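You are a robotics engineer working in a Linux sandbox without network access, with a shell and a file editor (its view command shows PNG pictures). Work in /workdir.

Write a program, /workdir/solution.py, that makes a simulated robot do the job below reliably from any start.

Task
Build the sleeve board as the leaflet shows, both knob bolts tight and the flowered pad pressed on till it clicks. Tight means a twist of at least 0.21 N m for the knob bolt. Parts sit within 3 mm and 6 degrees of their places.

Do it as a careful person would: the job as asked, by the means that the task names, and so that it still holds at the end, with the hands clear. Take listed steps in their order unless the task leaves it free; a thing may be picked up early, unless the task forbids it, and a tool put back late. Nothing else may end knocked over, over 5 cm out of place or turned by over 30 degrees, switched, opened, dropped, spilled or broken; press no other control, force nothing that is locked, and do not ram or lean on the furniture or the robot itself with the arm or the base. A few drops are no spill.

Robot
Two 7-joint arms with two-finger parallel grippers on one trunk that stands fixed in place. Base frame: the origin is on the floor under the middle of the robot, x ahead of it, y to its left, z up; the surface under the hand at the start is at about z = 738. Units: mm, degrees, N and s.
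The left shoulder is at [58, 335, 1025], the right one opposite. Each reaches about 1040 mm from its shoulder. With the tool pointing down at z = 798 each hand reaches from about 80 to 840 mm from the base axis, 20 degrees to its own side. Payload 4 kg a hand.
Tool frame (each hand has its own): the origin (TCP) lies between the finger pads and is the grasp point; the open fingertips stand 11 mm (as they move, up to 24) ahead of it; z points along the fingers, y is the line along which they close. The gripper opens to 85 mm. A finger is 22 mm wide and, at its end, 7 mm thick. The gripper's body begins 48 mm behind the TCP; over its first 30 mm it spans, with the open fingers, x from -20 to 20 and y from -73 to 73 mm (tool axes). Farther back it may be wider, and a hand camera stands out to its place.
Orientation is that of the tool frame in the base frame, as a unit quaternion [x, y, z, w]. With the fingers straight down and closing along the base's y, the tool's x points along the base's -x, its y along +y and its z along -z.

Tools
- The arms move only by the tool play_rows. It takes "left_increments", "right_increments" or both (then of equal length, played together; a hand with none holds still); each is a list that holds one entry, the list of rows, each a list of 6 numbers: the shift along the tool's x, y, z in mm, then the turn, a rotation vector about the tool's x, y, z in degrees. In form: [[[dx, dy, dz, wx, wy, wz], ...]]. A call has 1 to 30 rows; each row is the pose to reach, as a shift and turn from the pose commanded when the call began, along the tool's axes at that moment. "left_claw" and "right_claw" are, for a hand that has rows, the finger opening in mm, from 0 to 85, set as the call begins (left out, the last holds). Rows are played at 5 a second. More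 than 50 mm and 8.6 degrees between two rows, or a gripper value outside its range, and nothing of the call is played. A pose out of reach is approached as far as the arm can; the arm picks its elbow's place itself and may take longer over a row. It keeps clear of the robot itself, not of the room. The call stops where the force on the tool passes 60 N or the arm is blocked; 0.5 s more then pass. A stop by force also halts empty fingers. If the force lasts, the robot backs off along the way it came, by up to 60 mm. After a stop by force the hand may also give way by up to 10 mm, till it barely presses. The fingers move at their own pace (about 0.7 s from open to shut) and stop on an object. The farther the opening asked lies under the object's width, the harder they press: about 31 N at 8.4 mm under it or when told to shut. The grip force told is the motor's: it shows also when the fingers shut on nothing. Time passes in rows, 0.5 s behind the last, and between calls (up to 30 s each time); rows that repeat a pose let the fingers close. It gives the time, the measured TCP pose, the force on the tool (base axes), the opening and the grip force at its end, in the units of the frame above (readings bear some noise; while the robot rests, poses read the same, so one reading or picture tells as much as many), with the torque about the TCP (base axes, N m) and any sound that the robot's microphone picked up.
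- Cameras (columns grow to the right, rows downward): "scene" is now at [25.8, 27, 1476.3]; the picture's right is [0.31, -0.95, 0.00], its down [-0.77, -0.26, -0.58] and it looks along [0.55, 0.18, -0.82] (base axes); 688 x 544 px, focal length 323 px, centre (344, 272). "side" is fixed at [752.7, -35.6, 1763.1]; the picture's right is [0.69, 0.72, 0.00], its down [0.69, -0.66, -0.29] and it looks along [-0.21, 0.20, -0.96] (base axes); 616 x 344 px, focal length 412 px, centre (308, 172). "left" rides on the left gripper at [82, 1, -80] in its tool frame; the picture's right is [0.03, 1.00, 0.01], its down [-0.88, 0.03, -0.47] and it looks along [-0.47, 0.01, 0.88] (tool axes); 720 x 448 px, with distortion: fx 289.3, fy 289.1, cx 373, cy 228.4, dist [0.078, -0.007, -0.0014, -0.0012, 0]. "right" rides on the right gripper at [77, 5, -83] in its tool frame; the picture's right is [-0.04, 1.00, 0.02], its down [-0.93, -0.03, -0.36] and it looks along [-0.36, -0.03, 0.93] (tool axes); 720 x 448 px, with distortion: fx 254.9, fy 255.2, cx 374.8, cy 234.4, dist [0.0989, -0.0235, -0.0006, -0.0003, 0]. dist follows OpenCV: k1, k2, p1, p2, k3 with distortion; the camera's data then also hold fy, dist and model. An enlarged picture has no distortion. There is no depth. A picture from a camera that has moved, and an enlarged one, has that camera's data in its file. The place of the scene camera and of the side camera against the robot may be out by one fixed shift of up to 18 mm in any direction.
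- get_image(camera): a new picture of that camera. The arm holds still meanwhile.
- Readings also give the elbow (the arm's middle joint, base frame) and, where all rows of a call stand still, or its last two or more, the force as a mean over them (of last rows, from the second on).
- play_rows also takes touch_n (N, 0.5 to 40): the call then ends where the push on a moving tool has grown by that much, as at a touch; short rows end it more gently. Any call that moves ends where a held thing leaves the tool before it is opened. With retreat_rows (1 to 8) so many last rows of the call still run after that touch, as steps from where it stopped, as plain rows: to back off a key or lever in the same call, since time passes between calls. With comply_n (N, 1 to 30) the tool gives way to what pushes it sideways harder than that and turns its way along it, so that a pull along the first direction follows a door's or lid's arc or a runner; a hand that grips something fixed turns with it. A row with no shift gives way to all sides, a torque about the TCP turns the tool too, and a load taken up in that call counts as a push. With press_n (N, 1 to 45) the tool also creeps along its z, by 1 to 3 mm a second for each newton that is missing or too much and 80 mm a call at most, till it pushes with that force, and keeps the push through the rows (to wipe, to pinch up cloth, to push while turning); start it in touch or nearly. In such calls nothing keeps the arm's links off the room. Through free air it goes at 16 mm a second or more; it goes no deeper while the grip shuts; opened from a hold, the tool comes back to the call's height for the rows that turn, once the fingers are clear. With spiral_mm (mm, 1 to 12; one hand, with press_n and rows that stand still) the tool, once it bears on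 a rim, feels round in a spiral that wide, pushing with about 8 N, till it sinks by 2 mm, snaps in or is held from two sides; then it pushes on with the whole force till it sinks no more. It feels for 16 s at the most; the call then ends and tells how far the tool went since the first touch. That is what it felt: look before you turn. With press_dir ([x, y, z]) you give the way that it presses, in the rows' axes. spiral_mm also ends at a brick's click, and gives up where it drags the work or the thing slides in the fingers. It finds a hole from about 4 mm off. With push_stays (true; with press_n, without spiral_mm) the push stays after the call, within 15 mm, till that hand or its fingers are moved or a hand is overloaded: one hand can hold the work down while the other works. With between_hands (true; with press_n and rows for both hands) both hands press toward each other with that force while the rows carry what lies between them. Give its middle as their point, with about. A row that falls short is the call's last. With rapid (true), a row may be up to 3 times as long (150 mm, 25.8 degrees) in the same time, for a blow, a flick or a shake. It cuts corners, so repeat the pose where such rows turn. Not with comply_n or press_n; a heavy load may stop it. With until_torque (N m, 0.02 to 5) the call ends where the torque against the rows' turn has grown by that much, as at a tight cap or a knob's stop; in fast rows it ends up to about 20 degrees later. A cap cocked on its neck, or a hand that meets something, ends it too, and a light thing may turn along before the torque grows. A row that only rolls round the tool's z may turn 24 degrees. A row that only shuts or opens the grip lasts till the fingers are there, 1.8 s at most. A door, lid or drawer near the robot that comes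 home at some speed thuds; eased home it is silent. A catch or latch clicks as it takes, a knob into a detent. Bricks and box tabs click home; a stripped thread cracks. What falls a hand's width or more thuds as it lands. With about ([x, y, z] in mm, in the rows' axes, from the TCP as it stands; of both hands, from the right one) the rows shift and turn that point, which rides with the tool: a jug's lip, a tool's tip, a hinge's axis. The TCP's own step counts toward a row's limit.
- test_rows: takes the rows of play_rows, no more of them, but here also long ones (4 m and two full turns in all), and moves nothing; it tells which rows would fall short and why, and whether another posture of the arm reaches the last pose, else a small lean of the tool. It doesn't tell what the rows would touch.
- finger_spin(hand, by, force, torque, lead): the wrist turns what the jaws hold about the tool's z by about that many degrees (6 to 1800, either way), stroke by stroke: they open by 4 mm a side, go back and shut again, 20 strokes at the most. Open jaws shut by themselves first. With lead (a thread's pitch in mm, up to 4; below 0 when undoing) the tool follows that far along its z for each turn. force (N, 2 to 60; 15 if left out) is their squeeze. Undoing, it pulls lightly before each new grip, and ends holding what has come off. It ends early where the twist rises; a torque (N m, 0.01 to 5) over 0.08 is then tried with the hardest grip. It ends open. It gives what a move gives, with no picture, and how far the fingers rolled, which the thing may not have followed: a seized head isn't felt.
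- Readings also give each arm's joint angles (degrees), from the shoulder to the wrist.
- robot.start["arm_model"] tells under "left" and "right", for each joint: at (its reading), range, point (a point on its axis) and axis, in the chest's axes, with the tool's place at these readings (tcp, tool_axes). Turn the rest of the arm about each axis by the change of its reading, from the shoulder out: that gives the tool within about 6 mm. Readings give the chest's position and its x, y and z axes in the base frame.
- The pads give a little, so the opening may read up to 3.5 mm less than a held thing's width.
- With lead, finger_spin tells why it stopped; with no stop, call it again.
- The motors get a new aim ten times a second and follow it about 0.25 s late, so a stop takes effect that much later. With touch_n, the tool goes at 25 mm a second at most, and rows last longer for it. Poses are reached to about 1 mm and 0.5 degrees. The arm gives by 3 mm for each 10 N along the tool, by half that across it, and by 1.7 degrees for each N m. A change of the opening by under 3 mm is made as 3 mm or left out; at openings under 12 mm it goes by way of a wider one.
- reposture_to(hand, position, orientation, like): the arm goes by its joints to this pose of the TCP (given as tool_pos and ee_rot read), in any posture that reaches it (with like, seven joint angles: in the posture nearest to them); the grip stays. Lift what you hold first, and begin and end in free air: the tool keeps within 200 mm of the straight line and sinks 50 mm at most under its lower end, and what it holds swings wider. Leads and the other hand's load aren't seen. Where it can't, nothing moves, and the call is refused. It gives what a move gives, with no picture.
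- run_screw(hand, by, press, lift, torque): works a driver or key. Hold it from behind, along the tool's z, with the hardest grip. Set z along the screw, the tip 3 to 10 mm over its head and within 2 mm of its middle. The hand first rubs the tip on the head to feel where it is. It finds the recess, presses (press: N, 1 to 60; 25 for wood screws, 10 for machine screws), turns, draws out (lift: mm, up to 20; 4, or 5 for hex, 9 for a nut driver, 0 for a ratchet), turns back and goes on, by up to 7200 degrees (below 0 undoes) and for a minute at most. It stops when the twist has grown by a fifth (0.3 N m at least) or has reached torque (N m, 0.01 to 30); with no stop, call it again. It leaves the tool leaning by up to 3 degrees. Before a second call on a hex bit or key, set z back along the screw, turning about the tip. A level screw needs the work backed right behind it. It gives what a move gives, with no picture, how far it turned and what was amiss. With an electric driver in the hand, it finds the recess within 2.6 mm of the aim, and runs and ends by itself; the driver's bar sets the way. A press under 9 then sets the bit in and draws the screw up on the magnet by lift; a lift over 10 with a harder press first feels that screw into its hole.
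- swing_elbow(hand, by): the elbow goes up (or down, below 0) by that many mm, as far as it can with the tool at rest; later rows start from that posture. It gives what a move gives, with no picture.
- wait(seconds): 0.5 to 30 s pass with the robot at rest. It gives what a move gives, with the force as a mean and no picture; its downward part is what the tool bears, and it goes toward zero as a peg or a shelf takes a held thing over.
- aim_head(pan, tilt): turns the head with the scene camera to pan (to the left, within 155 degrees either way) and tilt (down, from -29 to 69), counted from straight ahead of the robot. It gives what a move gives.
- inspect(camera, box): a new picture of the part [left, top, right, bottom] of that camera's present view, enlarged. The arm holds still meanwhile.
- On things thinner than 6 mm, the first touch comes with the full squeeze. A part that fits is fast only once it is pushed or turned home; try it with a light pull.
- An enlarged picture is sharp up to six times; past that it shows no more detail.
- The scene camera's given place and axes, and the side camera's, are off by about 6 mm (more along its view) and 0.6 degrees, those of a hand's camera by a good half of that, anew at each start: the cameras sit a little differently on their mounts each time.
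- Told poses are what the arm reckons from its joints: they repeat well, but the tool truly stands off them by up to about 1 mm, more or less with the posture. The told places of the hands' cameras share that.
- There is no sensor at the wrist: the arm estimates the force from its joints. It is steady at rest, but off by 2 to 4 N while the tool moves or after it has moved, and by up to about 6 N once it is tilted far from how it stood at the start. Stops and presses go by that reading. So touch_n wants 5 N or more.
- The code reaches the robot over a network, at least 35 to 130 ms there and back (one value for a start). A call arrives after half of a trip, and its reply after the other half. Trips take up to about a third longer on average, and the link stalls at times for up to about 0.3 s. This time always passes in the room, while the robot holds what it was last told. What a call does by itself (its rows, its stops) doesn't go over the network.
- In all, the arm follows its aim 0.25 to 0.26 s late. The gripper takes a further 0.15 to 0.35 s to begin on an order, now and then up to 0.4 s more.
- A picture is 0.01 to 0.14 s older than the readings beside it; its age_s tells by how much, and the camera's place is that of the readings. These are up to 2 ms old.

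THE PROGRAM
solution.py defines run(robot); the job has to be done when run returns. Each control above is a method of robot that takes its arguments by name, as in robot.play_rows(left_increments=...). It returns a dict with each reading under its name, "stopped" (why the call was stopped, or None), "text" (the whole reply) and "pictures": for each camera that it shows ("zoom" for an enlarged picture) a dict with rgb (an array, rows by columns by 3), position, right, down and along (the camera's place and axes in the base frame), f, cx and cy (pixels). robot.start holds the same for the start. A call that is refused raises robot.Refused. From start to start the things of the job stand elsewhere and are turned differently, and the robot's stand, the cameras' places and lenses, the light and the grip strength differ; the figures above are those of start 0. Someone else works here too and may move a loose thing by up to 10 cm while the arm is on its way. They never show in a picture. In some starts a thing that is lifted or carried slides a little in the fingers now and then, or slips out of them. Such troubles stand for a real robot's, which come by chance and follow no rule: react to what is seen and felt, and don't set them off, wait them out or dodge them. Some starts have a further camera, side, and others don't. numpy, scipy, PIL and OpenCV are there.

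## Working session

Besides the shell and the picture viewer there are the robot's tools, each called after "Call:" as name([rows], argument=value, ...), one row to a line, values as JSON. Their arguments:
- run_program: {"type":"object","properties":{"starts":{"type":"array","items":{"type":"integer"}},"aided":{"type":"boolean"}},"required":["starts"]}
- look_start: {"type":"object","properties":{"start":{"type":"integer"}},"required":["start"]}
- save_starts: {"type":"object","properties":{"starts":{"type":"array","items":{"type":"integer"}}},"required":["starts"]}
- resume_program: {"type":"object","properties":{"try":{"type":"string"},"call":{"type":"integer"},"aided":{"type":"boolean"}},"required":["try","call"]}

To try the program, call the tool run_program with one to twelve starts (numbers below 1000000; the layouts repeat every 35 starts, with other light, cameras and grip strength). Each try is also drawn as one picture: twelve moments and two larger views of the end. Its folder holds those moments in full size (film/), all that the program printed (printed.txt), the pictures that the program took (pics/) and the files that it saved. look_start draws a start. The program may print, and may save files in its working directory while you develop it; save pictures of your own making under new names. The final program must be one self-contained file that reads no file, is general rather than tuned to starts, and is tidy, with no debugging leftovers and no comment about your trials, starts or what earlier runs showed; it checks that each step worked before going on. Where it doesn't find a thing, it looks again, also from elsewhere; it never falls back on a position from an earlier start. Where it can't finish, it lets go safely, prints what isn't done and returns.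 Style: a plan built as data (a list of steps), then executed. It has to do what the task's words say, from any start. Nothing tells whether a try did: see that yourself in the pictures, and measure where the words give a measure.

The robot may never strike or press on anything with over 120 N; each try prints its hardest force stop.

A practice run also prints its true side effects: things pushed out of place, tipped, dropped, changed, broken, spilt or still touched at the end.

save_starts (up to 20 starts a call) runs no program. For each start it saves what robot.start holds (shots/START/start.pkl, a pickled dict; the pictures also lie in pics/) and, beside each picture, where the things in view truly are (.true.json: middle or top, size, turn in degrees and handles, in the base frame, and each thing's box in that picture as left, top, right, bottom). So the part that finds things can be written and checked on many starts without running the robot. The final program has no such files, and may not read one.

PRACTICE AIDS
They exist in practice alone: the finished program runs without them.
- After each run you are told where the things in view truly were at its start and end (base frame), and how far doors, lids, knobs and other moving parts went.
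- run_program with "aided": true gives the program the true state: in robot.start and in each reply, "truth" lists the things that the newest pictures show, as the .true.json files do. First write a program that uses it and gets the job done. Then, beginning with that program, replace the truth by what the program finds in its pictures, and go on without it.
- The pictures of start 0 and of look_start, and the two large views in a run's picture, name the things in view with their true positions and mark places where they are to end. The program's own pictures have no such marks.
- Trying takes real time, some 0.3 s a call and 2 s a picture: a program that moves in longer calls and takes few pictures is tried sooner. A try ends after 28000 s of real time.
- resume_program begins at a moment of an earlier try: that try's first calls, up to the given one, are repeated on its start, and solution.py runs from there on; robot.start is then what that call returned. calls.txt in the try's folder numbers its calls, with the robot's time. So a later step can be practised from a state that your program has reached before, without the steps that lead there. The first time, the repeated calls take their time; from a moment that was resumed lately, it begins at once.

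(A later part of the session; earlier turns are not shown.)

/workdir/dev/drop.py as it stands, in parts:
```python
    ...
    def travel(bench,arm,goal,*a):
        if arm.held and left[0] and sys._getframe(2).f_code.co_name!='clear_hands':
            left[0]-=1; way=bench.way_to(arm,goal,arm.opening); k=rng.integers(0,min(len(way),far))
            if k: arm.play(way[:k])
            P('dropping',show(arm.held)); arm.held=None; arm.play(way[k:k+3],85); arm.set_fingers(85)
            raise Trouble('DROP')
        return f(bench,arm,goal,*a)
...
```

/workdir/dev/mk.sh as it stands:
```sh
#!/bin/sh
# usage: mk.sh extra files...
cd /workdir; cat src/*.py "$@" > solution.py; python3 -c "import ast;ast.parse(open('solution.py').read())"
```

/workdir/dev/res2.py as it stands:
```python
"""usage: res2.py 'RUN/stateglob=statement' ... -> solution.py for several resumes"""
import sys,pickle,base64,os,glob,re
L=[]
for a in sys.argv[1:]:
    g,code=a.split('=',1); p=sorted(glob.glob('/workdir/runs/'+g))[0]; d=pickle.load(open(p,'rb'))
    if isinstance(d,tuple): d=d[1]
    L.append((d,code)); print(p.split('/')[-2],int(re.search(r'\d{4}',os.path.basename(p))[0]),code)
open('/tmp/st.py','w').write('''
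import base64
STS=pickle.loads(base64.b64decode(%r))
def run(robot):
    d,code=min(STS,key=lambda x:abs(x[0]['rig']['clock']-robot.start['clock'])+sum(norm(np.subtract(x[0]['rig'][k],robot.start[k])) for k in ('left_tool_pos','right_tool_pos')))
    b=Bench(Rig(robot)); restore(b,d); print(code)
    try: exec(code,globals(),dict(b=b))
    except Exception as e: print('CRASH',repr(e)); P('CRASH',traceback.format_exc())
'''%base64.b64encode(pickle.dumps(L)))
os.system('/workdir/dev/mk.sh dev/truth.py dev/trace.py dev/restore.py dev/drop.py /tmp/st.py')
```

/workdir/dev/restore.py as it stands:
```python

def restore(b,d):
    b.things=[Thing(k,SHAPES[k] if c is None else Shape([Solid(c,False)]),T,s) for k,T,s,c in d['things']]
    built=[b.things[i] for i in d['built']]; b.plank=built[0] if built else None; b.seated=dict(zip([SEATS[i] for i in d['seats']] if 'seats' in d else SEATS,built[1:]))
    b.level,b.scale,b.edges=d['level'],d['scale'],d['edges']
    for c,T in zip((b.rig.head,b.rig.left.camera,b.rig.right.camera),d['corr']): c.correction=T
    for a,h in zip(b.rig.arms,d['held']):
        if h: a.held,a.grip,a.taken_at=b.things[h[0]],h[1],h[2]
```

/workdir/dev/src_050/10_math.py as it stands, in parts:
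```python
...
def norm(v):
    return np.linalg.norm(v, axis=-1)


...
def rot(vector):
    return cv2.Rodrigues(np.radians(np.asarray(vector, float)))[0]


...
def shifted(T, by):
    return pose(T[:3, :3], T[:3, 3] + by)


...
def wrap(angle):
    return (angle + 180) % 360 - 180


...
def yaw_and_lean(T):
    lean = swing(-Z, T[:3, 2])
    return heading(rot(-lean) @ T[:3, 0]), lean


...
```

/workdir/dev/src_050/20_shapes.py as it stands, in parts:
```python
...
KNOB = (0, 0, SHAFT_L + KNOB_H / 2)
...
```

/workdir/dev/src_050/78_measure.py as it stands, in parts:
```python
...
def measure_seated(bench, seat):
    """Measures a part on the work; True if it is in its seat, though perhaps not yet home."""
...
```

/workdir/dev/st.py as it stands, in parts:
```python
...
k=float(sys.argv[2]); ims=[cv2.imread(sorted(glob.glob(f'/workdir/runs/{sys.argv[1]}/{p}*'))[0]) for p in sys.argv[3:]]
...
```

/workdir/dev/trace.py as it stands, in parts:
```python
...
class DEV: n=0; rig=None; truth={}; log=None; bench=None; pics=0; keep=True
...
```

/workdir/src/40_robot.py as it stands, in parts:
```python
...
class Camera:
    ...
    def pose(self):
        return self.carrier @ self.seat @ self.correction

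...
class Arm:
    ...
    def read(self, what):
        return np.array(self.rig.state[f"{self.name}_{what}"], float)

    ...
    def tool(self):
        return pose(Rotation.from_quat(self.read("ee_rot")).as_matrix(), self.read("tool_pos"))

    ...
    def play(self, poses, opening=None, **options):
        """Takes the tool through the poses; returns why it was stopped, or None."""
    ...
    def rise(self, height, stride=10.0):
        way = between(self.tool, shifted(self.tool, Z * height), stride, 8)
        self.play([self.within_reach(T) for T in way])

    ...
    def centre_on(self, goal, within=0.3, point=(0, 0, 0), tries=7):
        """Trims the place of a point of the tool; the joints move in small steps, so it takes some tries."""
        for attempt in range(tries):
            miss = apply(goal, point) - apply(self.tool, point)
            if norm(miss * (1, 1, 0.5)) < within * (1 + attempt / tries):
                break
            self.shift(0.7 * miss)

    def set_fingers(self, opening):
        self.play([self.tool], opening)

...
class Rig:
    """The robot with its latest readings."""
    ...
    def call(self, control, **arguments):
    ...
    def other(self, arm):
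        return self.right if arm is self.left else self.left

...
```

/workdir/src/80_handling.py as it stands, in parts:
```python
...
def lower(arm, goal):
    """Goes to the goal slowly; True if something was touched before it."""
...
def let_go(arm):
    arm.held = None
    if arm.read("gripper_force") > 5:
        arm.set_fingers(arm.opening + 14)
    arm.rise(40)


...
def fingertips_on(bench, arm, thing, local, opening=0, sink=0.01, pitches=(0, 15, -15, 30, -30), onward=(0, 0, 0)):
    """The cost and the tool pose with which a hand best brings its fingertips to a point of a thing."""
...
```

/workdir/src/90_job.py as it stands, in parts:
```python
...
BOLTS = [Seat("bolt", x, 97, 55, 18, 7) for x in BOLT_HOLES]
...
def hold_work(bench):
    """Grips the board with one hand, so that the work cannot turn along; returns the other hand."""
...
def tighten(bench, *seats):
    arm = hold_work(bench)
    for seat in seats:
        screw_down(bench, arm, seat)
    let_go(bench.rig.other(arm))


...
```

```bash
cd /workdir; cat >> dev/drop.py <<'EOF'
def torquetest(b):
    arm=hold_work(b)
    for seat,way in zip(BOLTS,(1,-1)):
        bolt=b.seated[seat]; on=lambda:fingertips_on(b,arm,bolt,KNOB,29,5,[0])[1]
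        b.travel(arm,shifted(on(),Z*30),50); measure_seated(b,seat); tool=on(); lower(arm,tool); arm.centre_on(tool); arm.set_fingers(0)
        t0=arm.read('torque')[2]; y0=yaw_and_lean(arm.tool)[0]; out=[]
        for i in range(14):
            arm.play([arm.tool@pose(rot(Z*way*1.0))]*3); b.rig.call('get_image',camera=arm.name)
            x=min((x for x in DEV.truth if x['name']=='knob bolt'),key=lambda x:norm(x['centre']-bolt.centre))
            out.append('%.1f:%.2f:%d'%(wrap(yaw_and_lean(arm.tool)[0]-y0),arm.read('torque')[2]-t0,x['yaw']))
            if abs(arm.read('torque')[2]-t0)>0.8: break
        print(way,*out); arm.set_fingers(50); arm.rise(30)
    let_go(b.rig.other(arm))
EOF
python3 dev/res2.py '050_start202/state*_13*=torquetest(b)'
```

```text
050_start202 682 torquetest(b)
```

Call:
resume_program(try="050_start202", call=682, aided=true)

```text
start 202: the program ran to its end; ended at 1294 s after 91 calls; force stops 0; side effects: none; picture: runs/055_start202/film.png
truly, at the start (base frame, mm): base plank middle [532.0, 138.0, 744.0], turned -103.0 degrees; riser block middle [601.0, 445.0, 764.0], turned -14.0 degrees; tapered board middle [694.0, 141.0, 746.0], turned -102.0 degrees; dowel middle [462.0, 156.0, 754.0], turned 50.0 degrees; dowel middle [513.0, -327.0, 754.0], turned -91.0 degrees; dowel middle [552.0, -249.0, 754.0], turned -60.0 degrees; dowel middle [359.0, -42.0, 772.0], turned -105.0 degrees; washer middle [488.0, -139.0, 777.0], turned -106.0 degrees; washer middle [465.0, -202.0, 777.0], turned 54.0 degrees; flowered pad middle [370.0, 54.0, 744.0], turned -91.0 degrees; knob bolt middle [346.0, -173.0, 744.0], turned -116.0 degrees; knob bolt middle [637.0, -154.0, 744.0], turned 55.0 degrees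; hardware stand middle [476.0, -170.0, 758.0], turned -109.0 degrees; leaflet middle [883.0, 59.0, 877.0], turned -99.0 degrees
truly, at the end (base frame, mm): base plank middle [532.0, 139.0, 744.0], turned -102.0 degrees; riser block middle [549.0, 218.0, 781.0], turned -103.0 degrees; tapered board middle [532.0, 139.0, 822.0], turned -103.0 degrees; dowel middle [537.0, 163.0, 803.0], turned -64.0 degrees; dowel middle [557.0, 252.0, 804.0], turned -32.0 degrees; washer middle [563.0, 281.0, 827.0], turned -107.0 degrees; washer middle [551.0, 224.0, 827.0], turned 54.0 degrees; flowered pad middle [370.0, 54.0, 744.0], turned -91.0 degrees; knob bolt middle [563.0, 281.0, 793.0], turned -161.0 degrees; knob bolt middle [550.0, 224.0, 793.0], turned -102.0 degrees; hardware stand middle [476.0, -170.0, 758.0], turned -109.0 degrees; leaflet middle [883.0, 59.0, 877.0], turned -99.0 degrees
torquetest(b)
1 -0.8:0.29:-157 -1.9:0.24:-157 -2.7:0.15:-157 -3.9:0.24:-157 -4.7:0.24:-158 -5.6:0.21:-158 -6.6:0.28:-158 -7.7:0.32:-158 -8.6:0.39:-159 -9.6:0.47:-159 -10.5:0.51:-159 -11.6:0.51:-160 -12.4:0.50:-160 -13.2:0.55:-161
-1 0.3:-0.22:-105 1.5:-0.29:-105 2.5:-0.34:-104 3.6:-0.35:-104 4.6:-0.12:-104 5.4:-0.30:-104 6.4:-0.31:-104 7.3:-0.09:-103 8.5:-0.36:-103 9.4:-0.31:-103 10.2:-0.38:-103 11.3:-0.21:-102 12.4:-0.30:-102 13.1:-0.43:-102
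```

```bash
cd /workdir; cat >> dev/drop.py <<'EOF'
def spintest(b):
    f=Rig.call
    def call(s,c,**k):
        if c!='finger_spin': return f(s,c,**k)
        def yaws():
            f(s,'get_image',camera=k['hand']); return [(x['yaw'],x['centre'][2]) for x in DEV.truth if x['name']=='knob bolt']
        y=yaws(); r=f(s,c,**k); print(k['by'],k['torque'],y,yaws(),[l for l in r['text'].split('\n') if l.startswith(('fingers','strokes','stopped','heard'))],r['clock']); return r
    Rig.call=call
    tighten(b,*BOLTS)
EOF
python3 dev/res2.py '050_start202/state*_12*=spintest(b)' '050_start199/state*_12*=spintest(b)'
```

```text
050_start202 609 spintest(b)
050_start199 643 spintest(b)
```

Call:
resume_program(try="050_start202", call=609, aided=true)

```text
start 202: the program ran to its end; ended at 1214 s after 106 calls; force stops 0; side effects: none; picture: runs/056_start202/film.png
truly, at the start (base frame, mm): base plank middle [532.0, 138.0, 744.0], turned -103.0 degrees; riser block middle [601.0, 445.0, 764.0], turned -14.0 degrees; tapered board middle [694.0, 141.0, 746.0], turned -102.0 degrees; dowel middle [462.0, 156.0, 754.0], turned 50.0 degrees; dowel middle [513.0, -327.0, 754.0], turned -91.0 degrees; dowel middle [552.0, -249.0, 754.0], turned -60.0 degrees; dowel middle [359.0, -42.0, 772.0], turned -105.0 degrees; washer middle [488.0, -139.0, 777.0], turned -106.0 degrees; washer middle [465.0, -202.0, 777.0], turned 54.0 degrees; flowered pad middle [370.0, 54.0, 744.0], turned -91.0 degrees; knob bolt middle [346.0, -173.0, 744.0], turned -116.0 degrees; knob bolt middle [637.0, -154.0, 744.0], turned 55.0 degrees; hardware stand middle [476.0, -170.0, 758.0], turned -109.0 degrees; leaflet middle [883.0, 59.0, 877.0], turned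 -99.0 degrees
truly, at the end (base frame, mm): base plank middle [532.0, 140.0, 744.0], turned -103.0 degrees; riser block middle [550.0, 218.0, 781.0], turned -103.0 degrees; tapered board middle [532.0, 139.0, 822.0], turned -102.0 degrees; dowel middle [537.0, 163.0, 803.0], turned -65.0 degrees; dowel middle [558.0, 252.0, 804.0], turned -32.0 degrees; washer middle [564.0, 280.0, 827.0], turned -107.0 degrees; washer middle [551.0, 224.0, 827.0], turned 54.0 degrees; flowered pad middle [370.0, 54.0, 744.0], turned -91.0 degrees; knob bolt middle [564.0, 281.0, 793.0], turned -156.0 degrees; knob bolt middle [551.0, 224.0, 793.0], turned -106.0 degrees; hardware stand middle [476.0, -170.0, 758.0], turned -109.0 degrees; leaflet middle [883.0, 59.0, 877.0], turned -99.0 degrees
spintest(b)
1800 0.4 [(-112.0, 798.0), (-72.0, 798.0)] [(-62.0, 796.0), (-72.0, 798.0)] ['fingers rolled: 1030.0', 'strokes: 6'] 856.1
1800 0.4 [(-62.0, 796.0), (-72.0, 798.0)] [(-12.0, 793.0), (-72.0, 798.0)] ['fingers rolled: 1030.0', 'strokes: 6'] 942.1
1800 0.4 [(-12.0, 793.0), (-72.0, 798.0)] [(-146.0, 793.0), (-72.0, 798.0)] ['fingers rolled: 122.0', 'strokes: 3', 'stopped: the twist at the wrist rose to the torque asked for'] 980.2
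60 0.5 [(-146.0, 793.0), (-72.0, 798.0)] [(-156.0, 792.0), (-72.0, 798.0)] ['fingers rolled: 1.0', 'strokes: 2', 'stopped: the twist at the wrist rose to the torque asked for'] 992.8
1800 0.4 [(-156.0, 792.0), (-72.0, 798.0)] [(-156.0, 792.0), (59.0, 796.0)] ['fingers rolled: 950.0', 'strokes: 6'] 1071.7
1800 0.4 [(-156.0, 792.0), (59.0, 796.0)] [(-156.0, 792.0), (109.0, 793.0)] ['fingers rolled: 1030.0', 'strokes: 6'] 1155.2
1800 0.4 [(-156.0, 792.0), (109.0, 793.0)] [(-156.0, 792.0), (-99.0, 793.0)] ['fingers rolled: 197.0', 'strokes: 3', 'stopped: the twist at the wrist rose to the torque asked for'] 1193.8
60 0.5 [(-156.0, 792.0), (-99.0, 793.0)] [(-156.0, 792.0), (-106.0, 793.0)] ['fingers rolled: 1.0', 'strokes: 2', 'stopped: the twist at the wrist rose to the torque asked for'] 1206.5
```

Call:
resume_program(try="050_start199", call=643, aided=true)

```text
start 199: the program ran to its end; ended at 1307 s after 102 calls; force stops 0; side effects: none; picture: runs/057_start199/film.png
truly, at the start (base frame, mm): base plank middle [500.0, 161.0, 752.0], turned -102.0 degrees; riser block middle [393.0, 173.0, 772.0], turned 77.0 degrees; tapered board middle [638.0, 362.0, 755.0], turned 100.0 degrees; dowel middle [398.0, 15.0, 762.0], turned 136.0 degrees; dowel middle [386.0, -132.0, 762.0], turned 141.0 degrees; dowel middle [381.0, 477.0, 779.0], turned -175.0 degrees; dowel middle [447.0, -257.0, 762.0], turned -68.0 degrees; washer middle [579.0, -149.0, 784.0], turned 68.0 degrees; washer middle [572.0, -214.0, 784.0], turned 65.0 degrees; flowered pad middle [434.0, 461.0, 752.0], turned 150.0 degrees; knob bolt middle [353.0, -207.0, 753.0], turned -164.0 degrees; knob bolt middle [632.0, 54.0, 753.0], turned -114.0 degrees; hardware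 stand middle [576.0, -182.0, 766.0], turned -96.0 degrees
truly, at the end (base frame, mm): base plank middle [497.0, 160.0, 752.0], turned -102.0 degrees; riser block middle [514.0, 234.0, 788.0], turned -102.0 degrees; tapered board middle [498.0, 159.0, 827.0], turned -102.0 degrees; dowel middle [521.0, 267.0, 810.0], turned 149.0 degrees; dowel middle [503.0, 182.0, 810.0], turned -65.0 degrees; washer middle [527.0, 295.0, 832.0], turned 73.0 degrees; washer middle [515.0, 241.0, 832.0], turned 63.0 degrees; flowered pad middle [434.0, 461.0, 752.0], turned 150.0 degrees; knob bolt middle [526.0, 295.0, 799.0], turned -163.0 degrees; knob bolt middle [515.0, 241.0, 799.0], turned -148.0 degrees; hardware stand middle [576.0, -182.0, 766.0], turned -96.0 degrees; leaflet middle [894.0, 187.0, 875.0], turned -92.0 degrees
spintest(b)
1800 0.4 [(-119.0, 806.0), (-116.0, 806.0)] [(-69.0, 803.0), (-116.0, 806.0)] ['fingers rolled: 1030.0', 'strokes: 6'] 895.9
1800 0.4 [(-69.0, 803.0), (-116.0, 806.0)] [(-19.0, 800.0), (-116.0, 806.0)] ['fingers rolled: 1030.0', 'strokes: 6'] 977.6
1800 0.4 [(-19.0, 800.0), (-116.0, 806.0)] [(-148.0, 799.0), (-116.0, 806.0)] ['fingers rolled: 460.0', 'strokes: 4', 'stopped: the twist at the wrist rose to the torque asked for'] 1032.4
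60 0.5 [(-148.0, 799.0), (-116.0, 806.0)] [(-164.0, 799.0), (-116.0, 806.0)] ['fingers rolled: 60.0', 'strokes: 2'] 1047.6
1800 0.4 [(-164.0, 799.0), (-116.0, 806.0)] [(-164.0, 799.0), (143.0, 804.0)] ['fingers rolled: 820.0', 'strokes: 6'] 1122.8
1800 0.4 [(-164.0, 799.0), (143.0, 804.0)] [(-163.0, 799.0), (-167.0, 801.0)] ['fingers rolled: 1030.0', 'strokes: 6'] 1206.2
1800 0.4 [(-163.0, 799.0), (-167.0, 801.0)] [(-163.0, 799.0), (-145.0, 799.0)] ['fingers rolled: 683.0', 'strokes: 6', 'stopped: the twist at the wrist rose to the torque asked for'] 1282.6
60 0.5 [(-163.0, 799.0), (-145.0, 799.0)] [(-164.0, 799.0), (-148.0, 799.0)] ['fingers rolled: 60.0', 'strokes: 2'] 1298.6
```

```bash
cd /workdir; dev/mk.sh; awk 'length>120{print FILENAME":"FNR": "length": "$0}' src/*.py; python3 - <<'EOF'
import ast,re,collections
s=open('/workdir/solution.py').read(); t=ast.parse(s)
names=[]
for n in ast.walk(t):
    if isinstance(n,(ast.FunctionDef,ast.ClassDef)): names.append(n.name)
    if isinstance(n,ast.Name) and isinstance(n.ctx,ast.Store): names.append(n.id)
    if isinstance(n,ast.Attribute) and isinstance(n.ctx,ast.Store): names.append(n.attr)
    if isinstance(n,ast.arg): names.append(n.arg)
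print([n for n in set(names) if len(re.findall(r'\b'+n+r'\b',s))<2])
glob={n.name for n in t.body if isinstance(n,(ast.FunctionDef,ast.ClassDef))}
for f in ast.walk(t):
    if isinstance(f,ast.FunctionDef):
        st={n.id for n in ast.walk(f) if isinstance(n,ast.Name) and isinstance(n.ctx,ast.Store)}|{a.arg for a in f.args.args}
        ld={n.id for n in ast.walk(f) if isinstance(n,ast.Name) and isinstance(n.ctx,ast.Load)}
        if st&glob: print('shadow',f.name,st&glob)
        if st-ld-{'_','self'}: print('unused',f.name,st-ld-{'_','self'})
EOF
python3 -m pyflakes solution.py 2>&1 | head; grep -n -B3 '^# -----' solution.py | head -60
```

```text
src/30_fit.py:48: 122:             dx, dy = (cv2.Sobel(self.colour[..., channel], cv2.CV_32F, *order, scale=1 / 8) for order in ((1, 0), (0, 1)))
src/30_fit.py:246: 122:     copies = [Thing(thing.kind, thing.shape, shifted(thing.pose, (thing.pose[:3, 3] - thing.centre) * growth * (1, 1, 0)),
src/40_robot.py:134: 122:         return Thing("hand", Shape([Solid(corners) for corners in [box(*ranges) for ranges in boxes] + links]), self.tool)
src/60_grasp.py:99: 122:             yield grasp(thing, (middle + off, 0, z), yaw, pitch, sink - 0.55 * abs(roll), width - taper * off, cost, roll)
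src/70_survey.py:44: 121:     return cv2.morphologyEx(mask.astype(np.uint8), operation, cv2.getStructuringElement(cv2.MORPH_ELLIPSE, (size, size)))
src/70_survey.py:143: 123:             tipped = shifted(turned(thing.pose, swing(ends[1] - ends[0], b - a), thing.centre), (a + b) / 2 - thing.centre)
src/70_survey.py:230: 122:     solids = [thing.point(solid.corners) for thing in bench.things if thing.kind in LARGE for solid in thing.shape.solids]
src/70_survey.py:252: 123:             outline += [((0, y, z), Z) for y in (-r, r) for z in np.linspace(start, end, int((end - start) / 9) + 3)[1:-1]]
src/70_survey.py:283: 125:         underside = [(z, r) for r, start, end in self.cylinders for z in np.linspace(start, end, int((end - start) / 8) + 2)]
src/70_survey.py:289: 121:         directions = [rot(Z * yaw) @ rot(Y * tilt) @ Z for tilt in tilts for yaw in range(0, 360, turn if tilt else 360)]
src/70_survey.py:301: 123:             votes += shown * np.tanh(busy / 0.1) * self.coloured(view, spots) * (1 - 0.4 * self.coloured(view, spots, 1.7))
src/70_survey.py:323: 121:         twin = any(other.kind == self.kind and norm(other.centre - thing.centre) < 1.5 * self.radius for other in others)
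src/80_handling.py:63: 122:     moves = [Z * 2, Z * 5, *np.linspace(Z * 10, Z * 18 + aside, int(norm(aside) / 8) + 2), Z * 28 + aside, Z * 40 + aside]
src/90_job.py:202: 122:         knobs = max(fingertips_on(bench, bench.rig.other(arm), bench.seated[seat], KNOB, 29, 5, [0])[0] for seat in BOLTS)
['__iter__']
shadow along_loop {'run'}
shadow relief {'lower'}
shadow enlarge {'box'}
shadow ground {'lower'}
shadow __init__ {'outline'}
python3.13: No module named pyflakes
22-    """A step went otherwise than planned; it may be tried again."""
23-
24-
25:# ---------------------------------------------------------------- geometry
--
105-    """Values from -limit to limit, the small ones first."""
106-    count = int(limit / step + 1e-6)
107-    return sorted(np.arange(-count, count + 1) * float(step), key=abs)
108:# ---------------------------------------------------------------- the kit
--
312-        points.append(grid[np.isclose(grid[..., None], ranges).any((1, 2))])
313-        margins.append(np.full(len(points[-1]), (spacing - 3) / 3))
314-    return np.vstack(points), np.concatenate(margins)
315:# ---------------------------------------------------------------- fitting models to pictures
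--
562-    copy = max(copies, key=lambda copy: search(copy, [view], reach, 3, others))
563-    fit([Body([copy], (5, 5, 0), (0.4, 0.4, 2))], [view], others, (4, 2.5, 1.5, 1, 0.5), scale=0.03, slack=0)
564-    return copy
565:# ---------------------------------------------------------------- the robot
--
859-        self.head.read_seat()
860-
861-
862:# ---------------------------------------------------------------- what is where, and ways between
--
974-            arm.reposture(arm.watch, arm.watch_joints)
975-
976-
977:# ---------------------------------------------------------------- choosing a hand and a grasp
--
1189-    return best[1]
1190-
1191-
1192:# ---------------------------------------------------------------- finding the table and the parts
--
1576-    return sorted(doubts, key=doubts.get)
1577-
1578-
1579:# ---------------------------------------------------------------- looking about
--
1700-            resolve(bench, take_stock(bench, views, trusting=False)[:2] if views else [])
1701-
1702-
1703:# ---------------------------------------------------------------- measuring the cameras' true places
--
1797-    bench.plank = bench.loose("plank")[0]
1798-
1799-
1800:# ---------------------------------------------------------------- measuring from near by
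--
1928-        raise Trouble(f"the {seat.kind} is not in its place")
1929-
1930-
1931:# ---------------------------------------------------------------- taking, setting down, pushing
--
2080-    return way - sunk
2081-
2082-
2083:# ---------------------------------------------------------------- fitting the parts
--
```

```bash
cd /workdir && ls && wc -l src/*.py && awk 'length>120 {print FILENAME":"FNR": "$0}' src/*.py
```

```text
dev
pics
runs
shots
solution.py
src
start0
   107 src/10_math.py
   207 src/20_shapes.py
   250 src/30_fit.py
   295 src/40_robot.py
   115 src/50_bench.py
   215 src/60_grasp.py
   387 src/70_survey.py
   221 src/72_calibrate.py
   131 src/78_measure.py
   152 src/80_handling.py
   339 src/90_job.py
  2419 total
src/30_fit.py:48:             dx, dy = (cv2.Sobel(self.colour[..., channel], cv2.CV_32F, *order, scale=1 / 8) for order in ((1, 0), (0, 1)))
src/30_fit.py:246:     copies = [Thing(thing.kind, thing.shape, shifted(thing.pose, (thing.pose[:3, 3] - thing.centre) * growth * (1, 1, 0)),
src/40_robot.py:134:         return Thing("hand", Shape([Solid(corners) for corners in [box(*ranges) for ranges in boxes] + links]), self.tool)
src/60_grasp.py:99:             yield grasp(thing, (middle + off, 0, z), yaw, pitch, sink - 0.55 * abs(roll), width - taper * off, cost, roll)
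src/70_survey.py:44:     return cv2.morphologyEx(mask.astype(np.uint8), operation, cv2.getStructuringElement(cv2.MORPH_ELLIPSE, (size, size)))
src/70_survey.py:143:             tipped = shifted(turned(thing.pose, swing(ends[1] - ends[0], b - a), thing.centre), (a + b) / 2 - thing.centre)
src/70_survey.py:230:     solids = [thing.point(solid.corners) for thing in bench.things if thing.kind in LARGE for solid in thing.shape.solids]
src/70_survey.py:252:             outline += [((0, y, z), Z) for y in (-r, r) for z in np.linspace(start, end, int((end - start) / 9) + 3)[1:-1]]
src/70_survey.py:283:         underside = [(z, r) for r, start, end in self.cylinders for z in np.linspace(start, end, int((end - start) / 8) + 2)]
src/70_survey.py:289:         directions = [rot(Z * yaw) @ rot(Y * tilt) @ Z for tilt in tilts for yaw in range(0, 360, turn if tilt else 360)]
src/70_survey.py:301:             votes += shown * np.tanh(busy / 0.1) * self.coloured(view, spots) * (1 - 0.4 * self.coloured(view, spots, 1.7))
src/70_survey.py:323:         twin = any(other.kind == self.kind and norm(other.centre - thing.centre) < 1.5 * self.radius for other in others)
src/80_handling.py:63:     moves = [Z * 2, Z * 5, *np.linspace(Z * 10, Z * 18 + aside, int(norm(aside) / 8) + 2), Z * 28 + aside, Z * 40 + aside]
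src/90_job.py:202:         knobs = max(fingertips_on(bench, bench.rig.other(arm), bench.seated[seat], KNOB, 29, 5, [0])[0] for seat in BOLTS)
```

```bash
cd /workdir && cat dev/mk.sh && cat src/10_math.py src/20_shapes.py
```

```text
#!/bin/sh
# usage: mk.sh extra files...
cd /workdir; cat src/*.py "$@" > solution.py; python3 -c "import ast;ast.parse(open('solution.py').read())"
"""Builds the sleeve board: dowels, riser, dowels, board, washers, knob bolts, pad.

Every part has a wire model that is fitted to the edges in the pictures. The job is the list
PLAN at the end of this file; each step is carried out, checked and, if need be, tried again.
Lengths are in mm, angles in degrees, poses are 4 x 4 matrices in the robot's base frame.
"""
import functools
import itertools
from dataclasses import dataclass

import cv2
import numpy as np
from numpy.linalg import inv as inverse
from scipy import ndimage
from scipy.spatial import ConvexHull
from scipy.spatial.transform import Rotation

X, Y, Z = np.eye(3)


class Trouble(Exception):
    """A step went otherwise than planned; it may be tried again."""


# ---------------------------------------------------------------- geometry

def norm(v):
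    return np.linalg.norm(v, axis=-1)


def unit(v):
    v = np.asarray(v, float)
    return v / np.maximum(norm(v), 1e-9)[..., None]


def rot(vector):
    return cv2.Rodrigues(np.radians(np.asarray(vector, float)))[0]


def rotvec(R):
    return Rotation.from_matrix(R[:3, :3]).as_rotvec(degrees=True)


def pose(R=np.eye(3), p=(0, 0, 0)):
    T = np.eye(4)
    T[:3, :3], T[:3, 3] = R, p
    return T


def apply(T, points):
    return np.asarray(points, float) @ T[:3, :3].T + T[:3, 3]


def shifted(T, by):
    return pose(T[:3, :3], T[:3, 3] + by)


def turned(T, vector, about):
    """T turned by a rotation vector round the point `about`."""
    R = rot(vector)
    return pose(R, about - R @ about) @ T


def apart(a, b):
    """How much two poses differ; a degree counts as 2 mm."""
    return norm(a[:3, 3] - b[:3, 3]) + 2 * norm(rotvec(inverse(a) @ b))


def heading(v):
    return np.degrees(np.arctan2(v[1], v[0]))


def towards(angle):
    return np.array([np.cos(np.radians(angle)), np.sin(np.radians(angle)), 0])


def wrap(angle):
    return (angle + 180) % 360 - 180


def angle_between(a, b):
    return np.degrees(np.arccos(np.clip(unit(a) @ unit(b), -1, 1)))


def swing(a, b):
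    """The shortest turn that takes direction a to direction b."""
    return unit(np.cross(a, b)) * angle_between(a, b)


def flat(x, y, z, yaw=0.0):
    return pose(rot(Z * yaw), (x, y, z))


def downward(yaw, lean=(0, 0, 0)):
    """Tool axes: fingers down, camera side at `yaw`, then leant by a level rotation vector."""
    return rot(lean) @ rot(Z * yaw) @ np.diag([1.0, -1, -1])


def yaw_and_lean(T):
    lean = swing(-Z, T[:3, 2])
    return heading(rot(-lean) @ T[:3, 0]), lean


def spread(limit, step):
    """Values from -limit to limit, the small ones first."""
    count = int(limit / step + 1e-6)
    return sorted(np.arange(-count, count + 1) * float(step), key=abs)
# ---------------------------------------------------------------- the kit
# Nominal sizes. The whole kit shares one scale, which is measured on the plank. The long parts
# have their origin under the first bolt hole and x along their length, so that in the finished
# board their frames differ only in height.

BOLT_HOLES, DOWEL_HOLES, STUDS = (0, 60), (30, 125), (160, 280)
PLANK_H, RISER_H, BOARD_H, PAD_H, WASHER_H, DOWEL_H = 18, 60, 16, 18, 3, 40
SHAFT_L, KNOB_H, KNOB_R, STUD_H = 90, 16, 15, 8
KNOB = (0, 0, SHAFT_L + KNOB_H / 2)
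LYING_BOLT = 82.2   # its axis' angle from the vertical
PAD_ENDS = (89.6, 330.4)
WASHER_POSTS = ((-35, 0, 42), (35, 0, 42))


def circle(x, y, r, corners=24):
    t = np.arange(corners) * 2 * np.pi / corners
    r *= 1 + (np.pi / corners) ** 2 / 3
    return np.c_[x + r * np.cos(t), y + r * np.sin(t)]


def outline(x0, x1, w0, w1, r0, r1, inset=0.0):
    """A trapezoid from x0 (width w0, corner radius r0) to x1 (w1, r1)."""
    slope = np.arctan2((w0 - w1) / 2, x1 - x0)
    side = []
    for x, r, start, end in ((x1 - r1, r1, 0, np.pi / 2 - slope), (x0 + r0, r0, np.pi / 2 - slope, np.pi)):
        y = w0 / 2 - (x - x0) * np.tan(slope) - r / np.cos(slope)
        t = np.linspace(start, end, 6)
        side.extend(np.c_[x + (r - inset) * np.cos(t), y + (r - inset) * np.sin(t)])
    return np.vstack([side, np.array(side[::-1]) * (1, -1)])


def at_height(xy, z):
    return np.c_[xy, np.full(len(xy), float(z))]


def prism(xy, z0, z1):
    return np.vstack([at_height(xy, z0), at_height(xy, z1)])


def lathed(profile, x=0.0, y=0.0):
    return np.vstack([at_height(circle(x, y, r), z) for z, r in profile])


def box(xs, ys, zs):
    return np.array(list(itertools.product(xs, ys, zs)), float)


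class Solid:
    """A convex body. Its silhouette is matched with the pictures if `drawn`."""

    def __init__(self, corners, drawn=True):
        self.corners, self.drawn = corners, drawn
        self.planes = np.unique(ConvexHull(corners).equations.round(4), axis=0)
        self.centre = (corners.min(0) + corners.max(0)) / 2
        self.radius = norm(corners - self.centre).max()

    def heights(self, points):
        return points @ self.planes[:, :3].T + self.planes[:, 3]

    def hides(self, eye, points, skin):
        """Which lines of sight from `eye` to `points` pass deeper than `skin` through the body."""
        hidden = norm(np.cross(unit(points - eye), self.centre - eye)) < self.radius - skin
        start = self.heights(eye) + skin
        change = self.heights(points[hidden]) + skin - start
        change[np.abs(change) < 1e-9] = 1e-9
        share = -start / change
        enters = np.where(change < 0, share, 0).max(1, initial=0)
        leaves = np.where(change > 0, share, 1).min(1, initial=1)
        hidden[hidden] = enters < leaves
        return hidden


class Shape:
    """Solids, and rings: sharp edges on their upper faces. Edges show within `softness` of their place."""

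    def __init__(self, solids, rings=(), is_round=False, softness=0.35):
        self.solids, self.rings, self.is_round, self.softness = solids, rings, is_round, softness
        corners = np.vstack([solid.corners for solid in solids])
        self.low, self.high = corners.min(0), corners.max(0)
        self.centre = (self.low + self.high) / 2 * (Z if is_round else 1)
        self.radius = norm(corners - self.centre).max()

    def cloud(self):
        """Points spread over the surface."""
        spacing = np.clip(self.radius / 25, 3, 12)
        points = []
        for solid in self.solids:
            for a, b, c in solid.corners[ConvexHull(solid.corners).simplices]:
                count = int(max(norm(b - a), norm(c - a), norm(c - b)) / spacing) + 1
                i, j = np.triu_indices(count + 1)
                points.append(a + np.outer(i / count, b - a) + np.outer(1 - j / count, c - a))
        points = np.vstack(points)
        return points[np.unique((points / spacing).round(), axis=0, return_index=True)[1]]


def holes(places, r, z, y=0.0):
    return [at_height(circle(x, y, r), z) for x in places]


def kit_shapes():
    plank = outline(-40, 340, 100.35, 100.35, 15, 15)
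    riser = outline(-22, 155.9, 43.7, 43.7, 11.2, 11.2)
    board = outline(-30, 330, 76, 42.2, 18, 18)
    stand = outline(-80, 80, 150, 150, 5, 5)
    pad = [at_height(outline(*PAD_ENDS, 64.6, 41.7, 15.3, 18.8, inset), z)
           for z, inset in ((0, 0), (4, 0), (11.4, 0), (13.9, 0.5), (16.1, 1.9), (17.5, 4.1), (PAD_H, 6.6))]
    stud = ((BOARD_H, 3.75), (BOARD_H + STUD_H - 1.3, 3.75), (BOARD_H + STUD_H - 0.3, 2.75))
    lobes = circle(0, 0, 1, 40) * (KNOB_R - 1.2 + 1.2 * np.cos(np.arange(40) * np.pi / 4))[:, None]
    knob = np.vstack([prism(lobes, SHAFT_L, SHAFT_L + KNOB_H - 1.2), at_height(0.92 * lobes, SHAFT_L + KNOB_H)])
    return {
        "plank": Shape([Solid(prism(plank, 0, PLANK_H))],
                       [at_height(plank, PLANK_H), *holes(DOWEL_HOLES, 6.15, PLANK_H),
                        *holes(BOLT_HOLES, 5.7, PLANK_H), *holes(BOLT_HOLES, 3.25, PLANK_H)]),
        "riser": Shape([Solid(prism(riser, 0.4, RISER_H - 0.4))],
                       holes(DOWEL_HOLES, 6.45, RISER_H - 0.4) + holes(BOLT_HOLES, 3.8, RISER_H - 0.4)),
        "board": Shape([Solid(prism(board, 0, BOARD_H))] + [Solid(lathed(stud, x)) for x in STUDS],
                       [at_height(board, BOARD_H), *holes(DOWEL_HOLES, 6.15, BOARD_H),
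                        *holes(BOLT_HOLES, 3.5, BOARD_H)]),
        "pad": Shape([Solid(np.vstack(pad[1:])), Solid(np.vstack(pad[:2]), False)], softness=1.8),
        "stand": Shape([Solid(prism(stand, 0, 30))]
                       + [Solid(lathed(((30, 6), (z, 6)), x, y), False) for x, y, z in WASHER_POSTS],
                       holes((-60, -20, 20, 60), 6.75, 30, -45) + holes((-35, 35), 3.45, 30, 50.4)),
        "dowel": Shape([Solid(lathed(((0, 4.6), (1.5, 5.9), (DOWEL_H - 1.5, 5.9), (DOWEL_H, 4.6))))],
                       is_round=True),
        "washer": Shape([Solid(lathed(((0, 12), (WASHER_H, 12))))],
                        holes([0], 12, WASHER_H) + holes([0], 3.35, WASHER_H), True),
        "bolt": Shape([Solid(lathed(((0, 2.3), (0.8, 2.85), (SHAFT_L, 2.85)))), Solid(knob)], is_round=True),
    }


SHAPES = kit_shapes()


@dataclass(eq=False)
class Thing:
    kind: str
    shape: Shape
    pose: np.ndarray
    scale: float = 1.0

    def point(self, local):
        return apply(self.pose, np.asarray(local, float) * self.scale)

    def local(self, points):
        return apply(inverse(self.pose), points) / self.scale

    @property
    def centre(self):
        return self.point(self.shape.centre)

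    @property
    def tilt(self):
        return angle_between(self.pose[:3, 2], Z)

    @property
    def lies(self):
        return bool(self.tilt > 15)

    def at(self, new_pose):
        return Thing(self.kind, self.shape, new_pose, self.scale)

    def distance(self, points):
        """A lower bound of each point's distance from the thing, negative inside it."""
        local = self.local(points)
        gap = norm(np.maximum(np.maximum(self.shape.low - local, local - self.shape.high), 0))
        near = gap < 20
        if near.any():
            exact = np.min([solid.heights(local[near]).max(1) for solid in self.shape.solids], axis=0)
            gap[near] = np.where(gap[near] > 0, np.maximum(exact, gap[near]), exact)
        return gap * self.scale

    def hides(self, eye, points, skin):
        eye, points = self.local(eye), self.local(points)
        return np.any([solid.hides(eye, points, skin) for solid in self.shape.solids], axis=0)


def fingertip(opening):
    """How far the fingertips stand ahead of the tool's origin; they swing on links."""
    return 11 + 0.94 * (np.sqrt(57.15 ** 2 - (opening / 2 - 4.9) ** 2) - 43.04)


def hand_boxes(opening, camera):
    """The gripper and the wrist as (x, y, z) ranges in the tool frame; the camera comes last."""
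    tip, half = fingertip(opening), opening / 2
    boxes = []
    for side in (-1, 1):
        boxes += [((-11, 11), (side * half, side * (half + 7.5)), (tip - 19, tip)),
                  ((-12, 12), (side * half, side * (half + 18)), (tip - 40, tip - 19)),
                  ((-19, 19), (side * half, side * (half * 0.6 + 46)), (-50, tip - 40))]
    boxes += [((-22, 22), (-73, 73), (-82, -50)), ((-42, 42), (-46, 46), (-140, -70)),
              ((-60, -35), (-22, 22), (-110, -62)), ((-46, 85), (-48, 48), (-175, -135)),
              ((-46, 46), (-46, 46), (-350, -175)),
              ((35, camera[0] + 28), (camera[1] - 18, camera[1] + 18), (camera[2] - 40, camera[2] + 8))]
    return np.sort(np.array(boxes, float), axis=2)


@functools.lru_cache(maxsize=None)
def hand_points(opening, camera):
    """Points on the hand's surface, and the room that each needs beyond what the fingertips do."""
    points, margins = [], []
    for ranges in hand_boxes(opening, camera):
        spacing = 3 if ranges[2, 1] > 10 else 6 if ranges[2, 1] > -10 else 12 if ranges[2, 1] > -130 else 25
        grid = box(*(np.linspace(low, high, int((high - low) / spacing) + 2) for low, high in ranges))
        points.append(grid[np.isclose(grid[..., None], ranges).any((1, 2))])
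        margins.append(np.full(len(points[-1]), (spacing - 3) / 3))
    return np.vstack(points), np.concatenate(margins)
```

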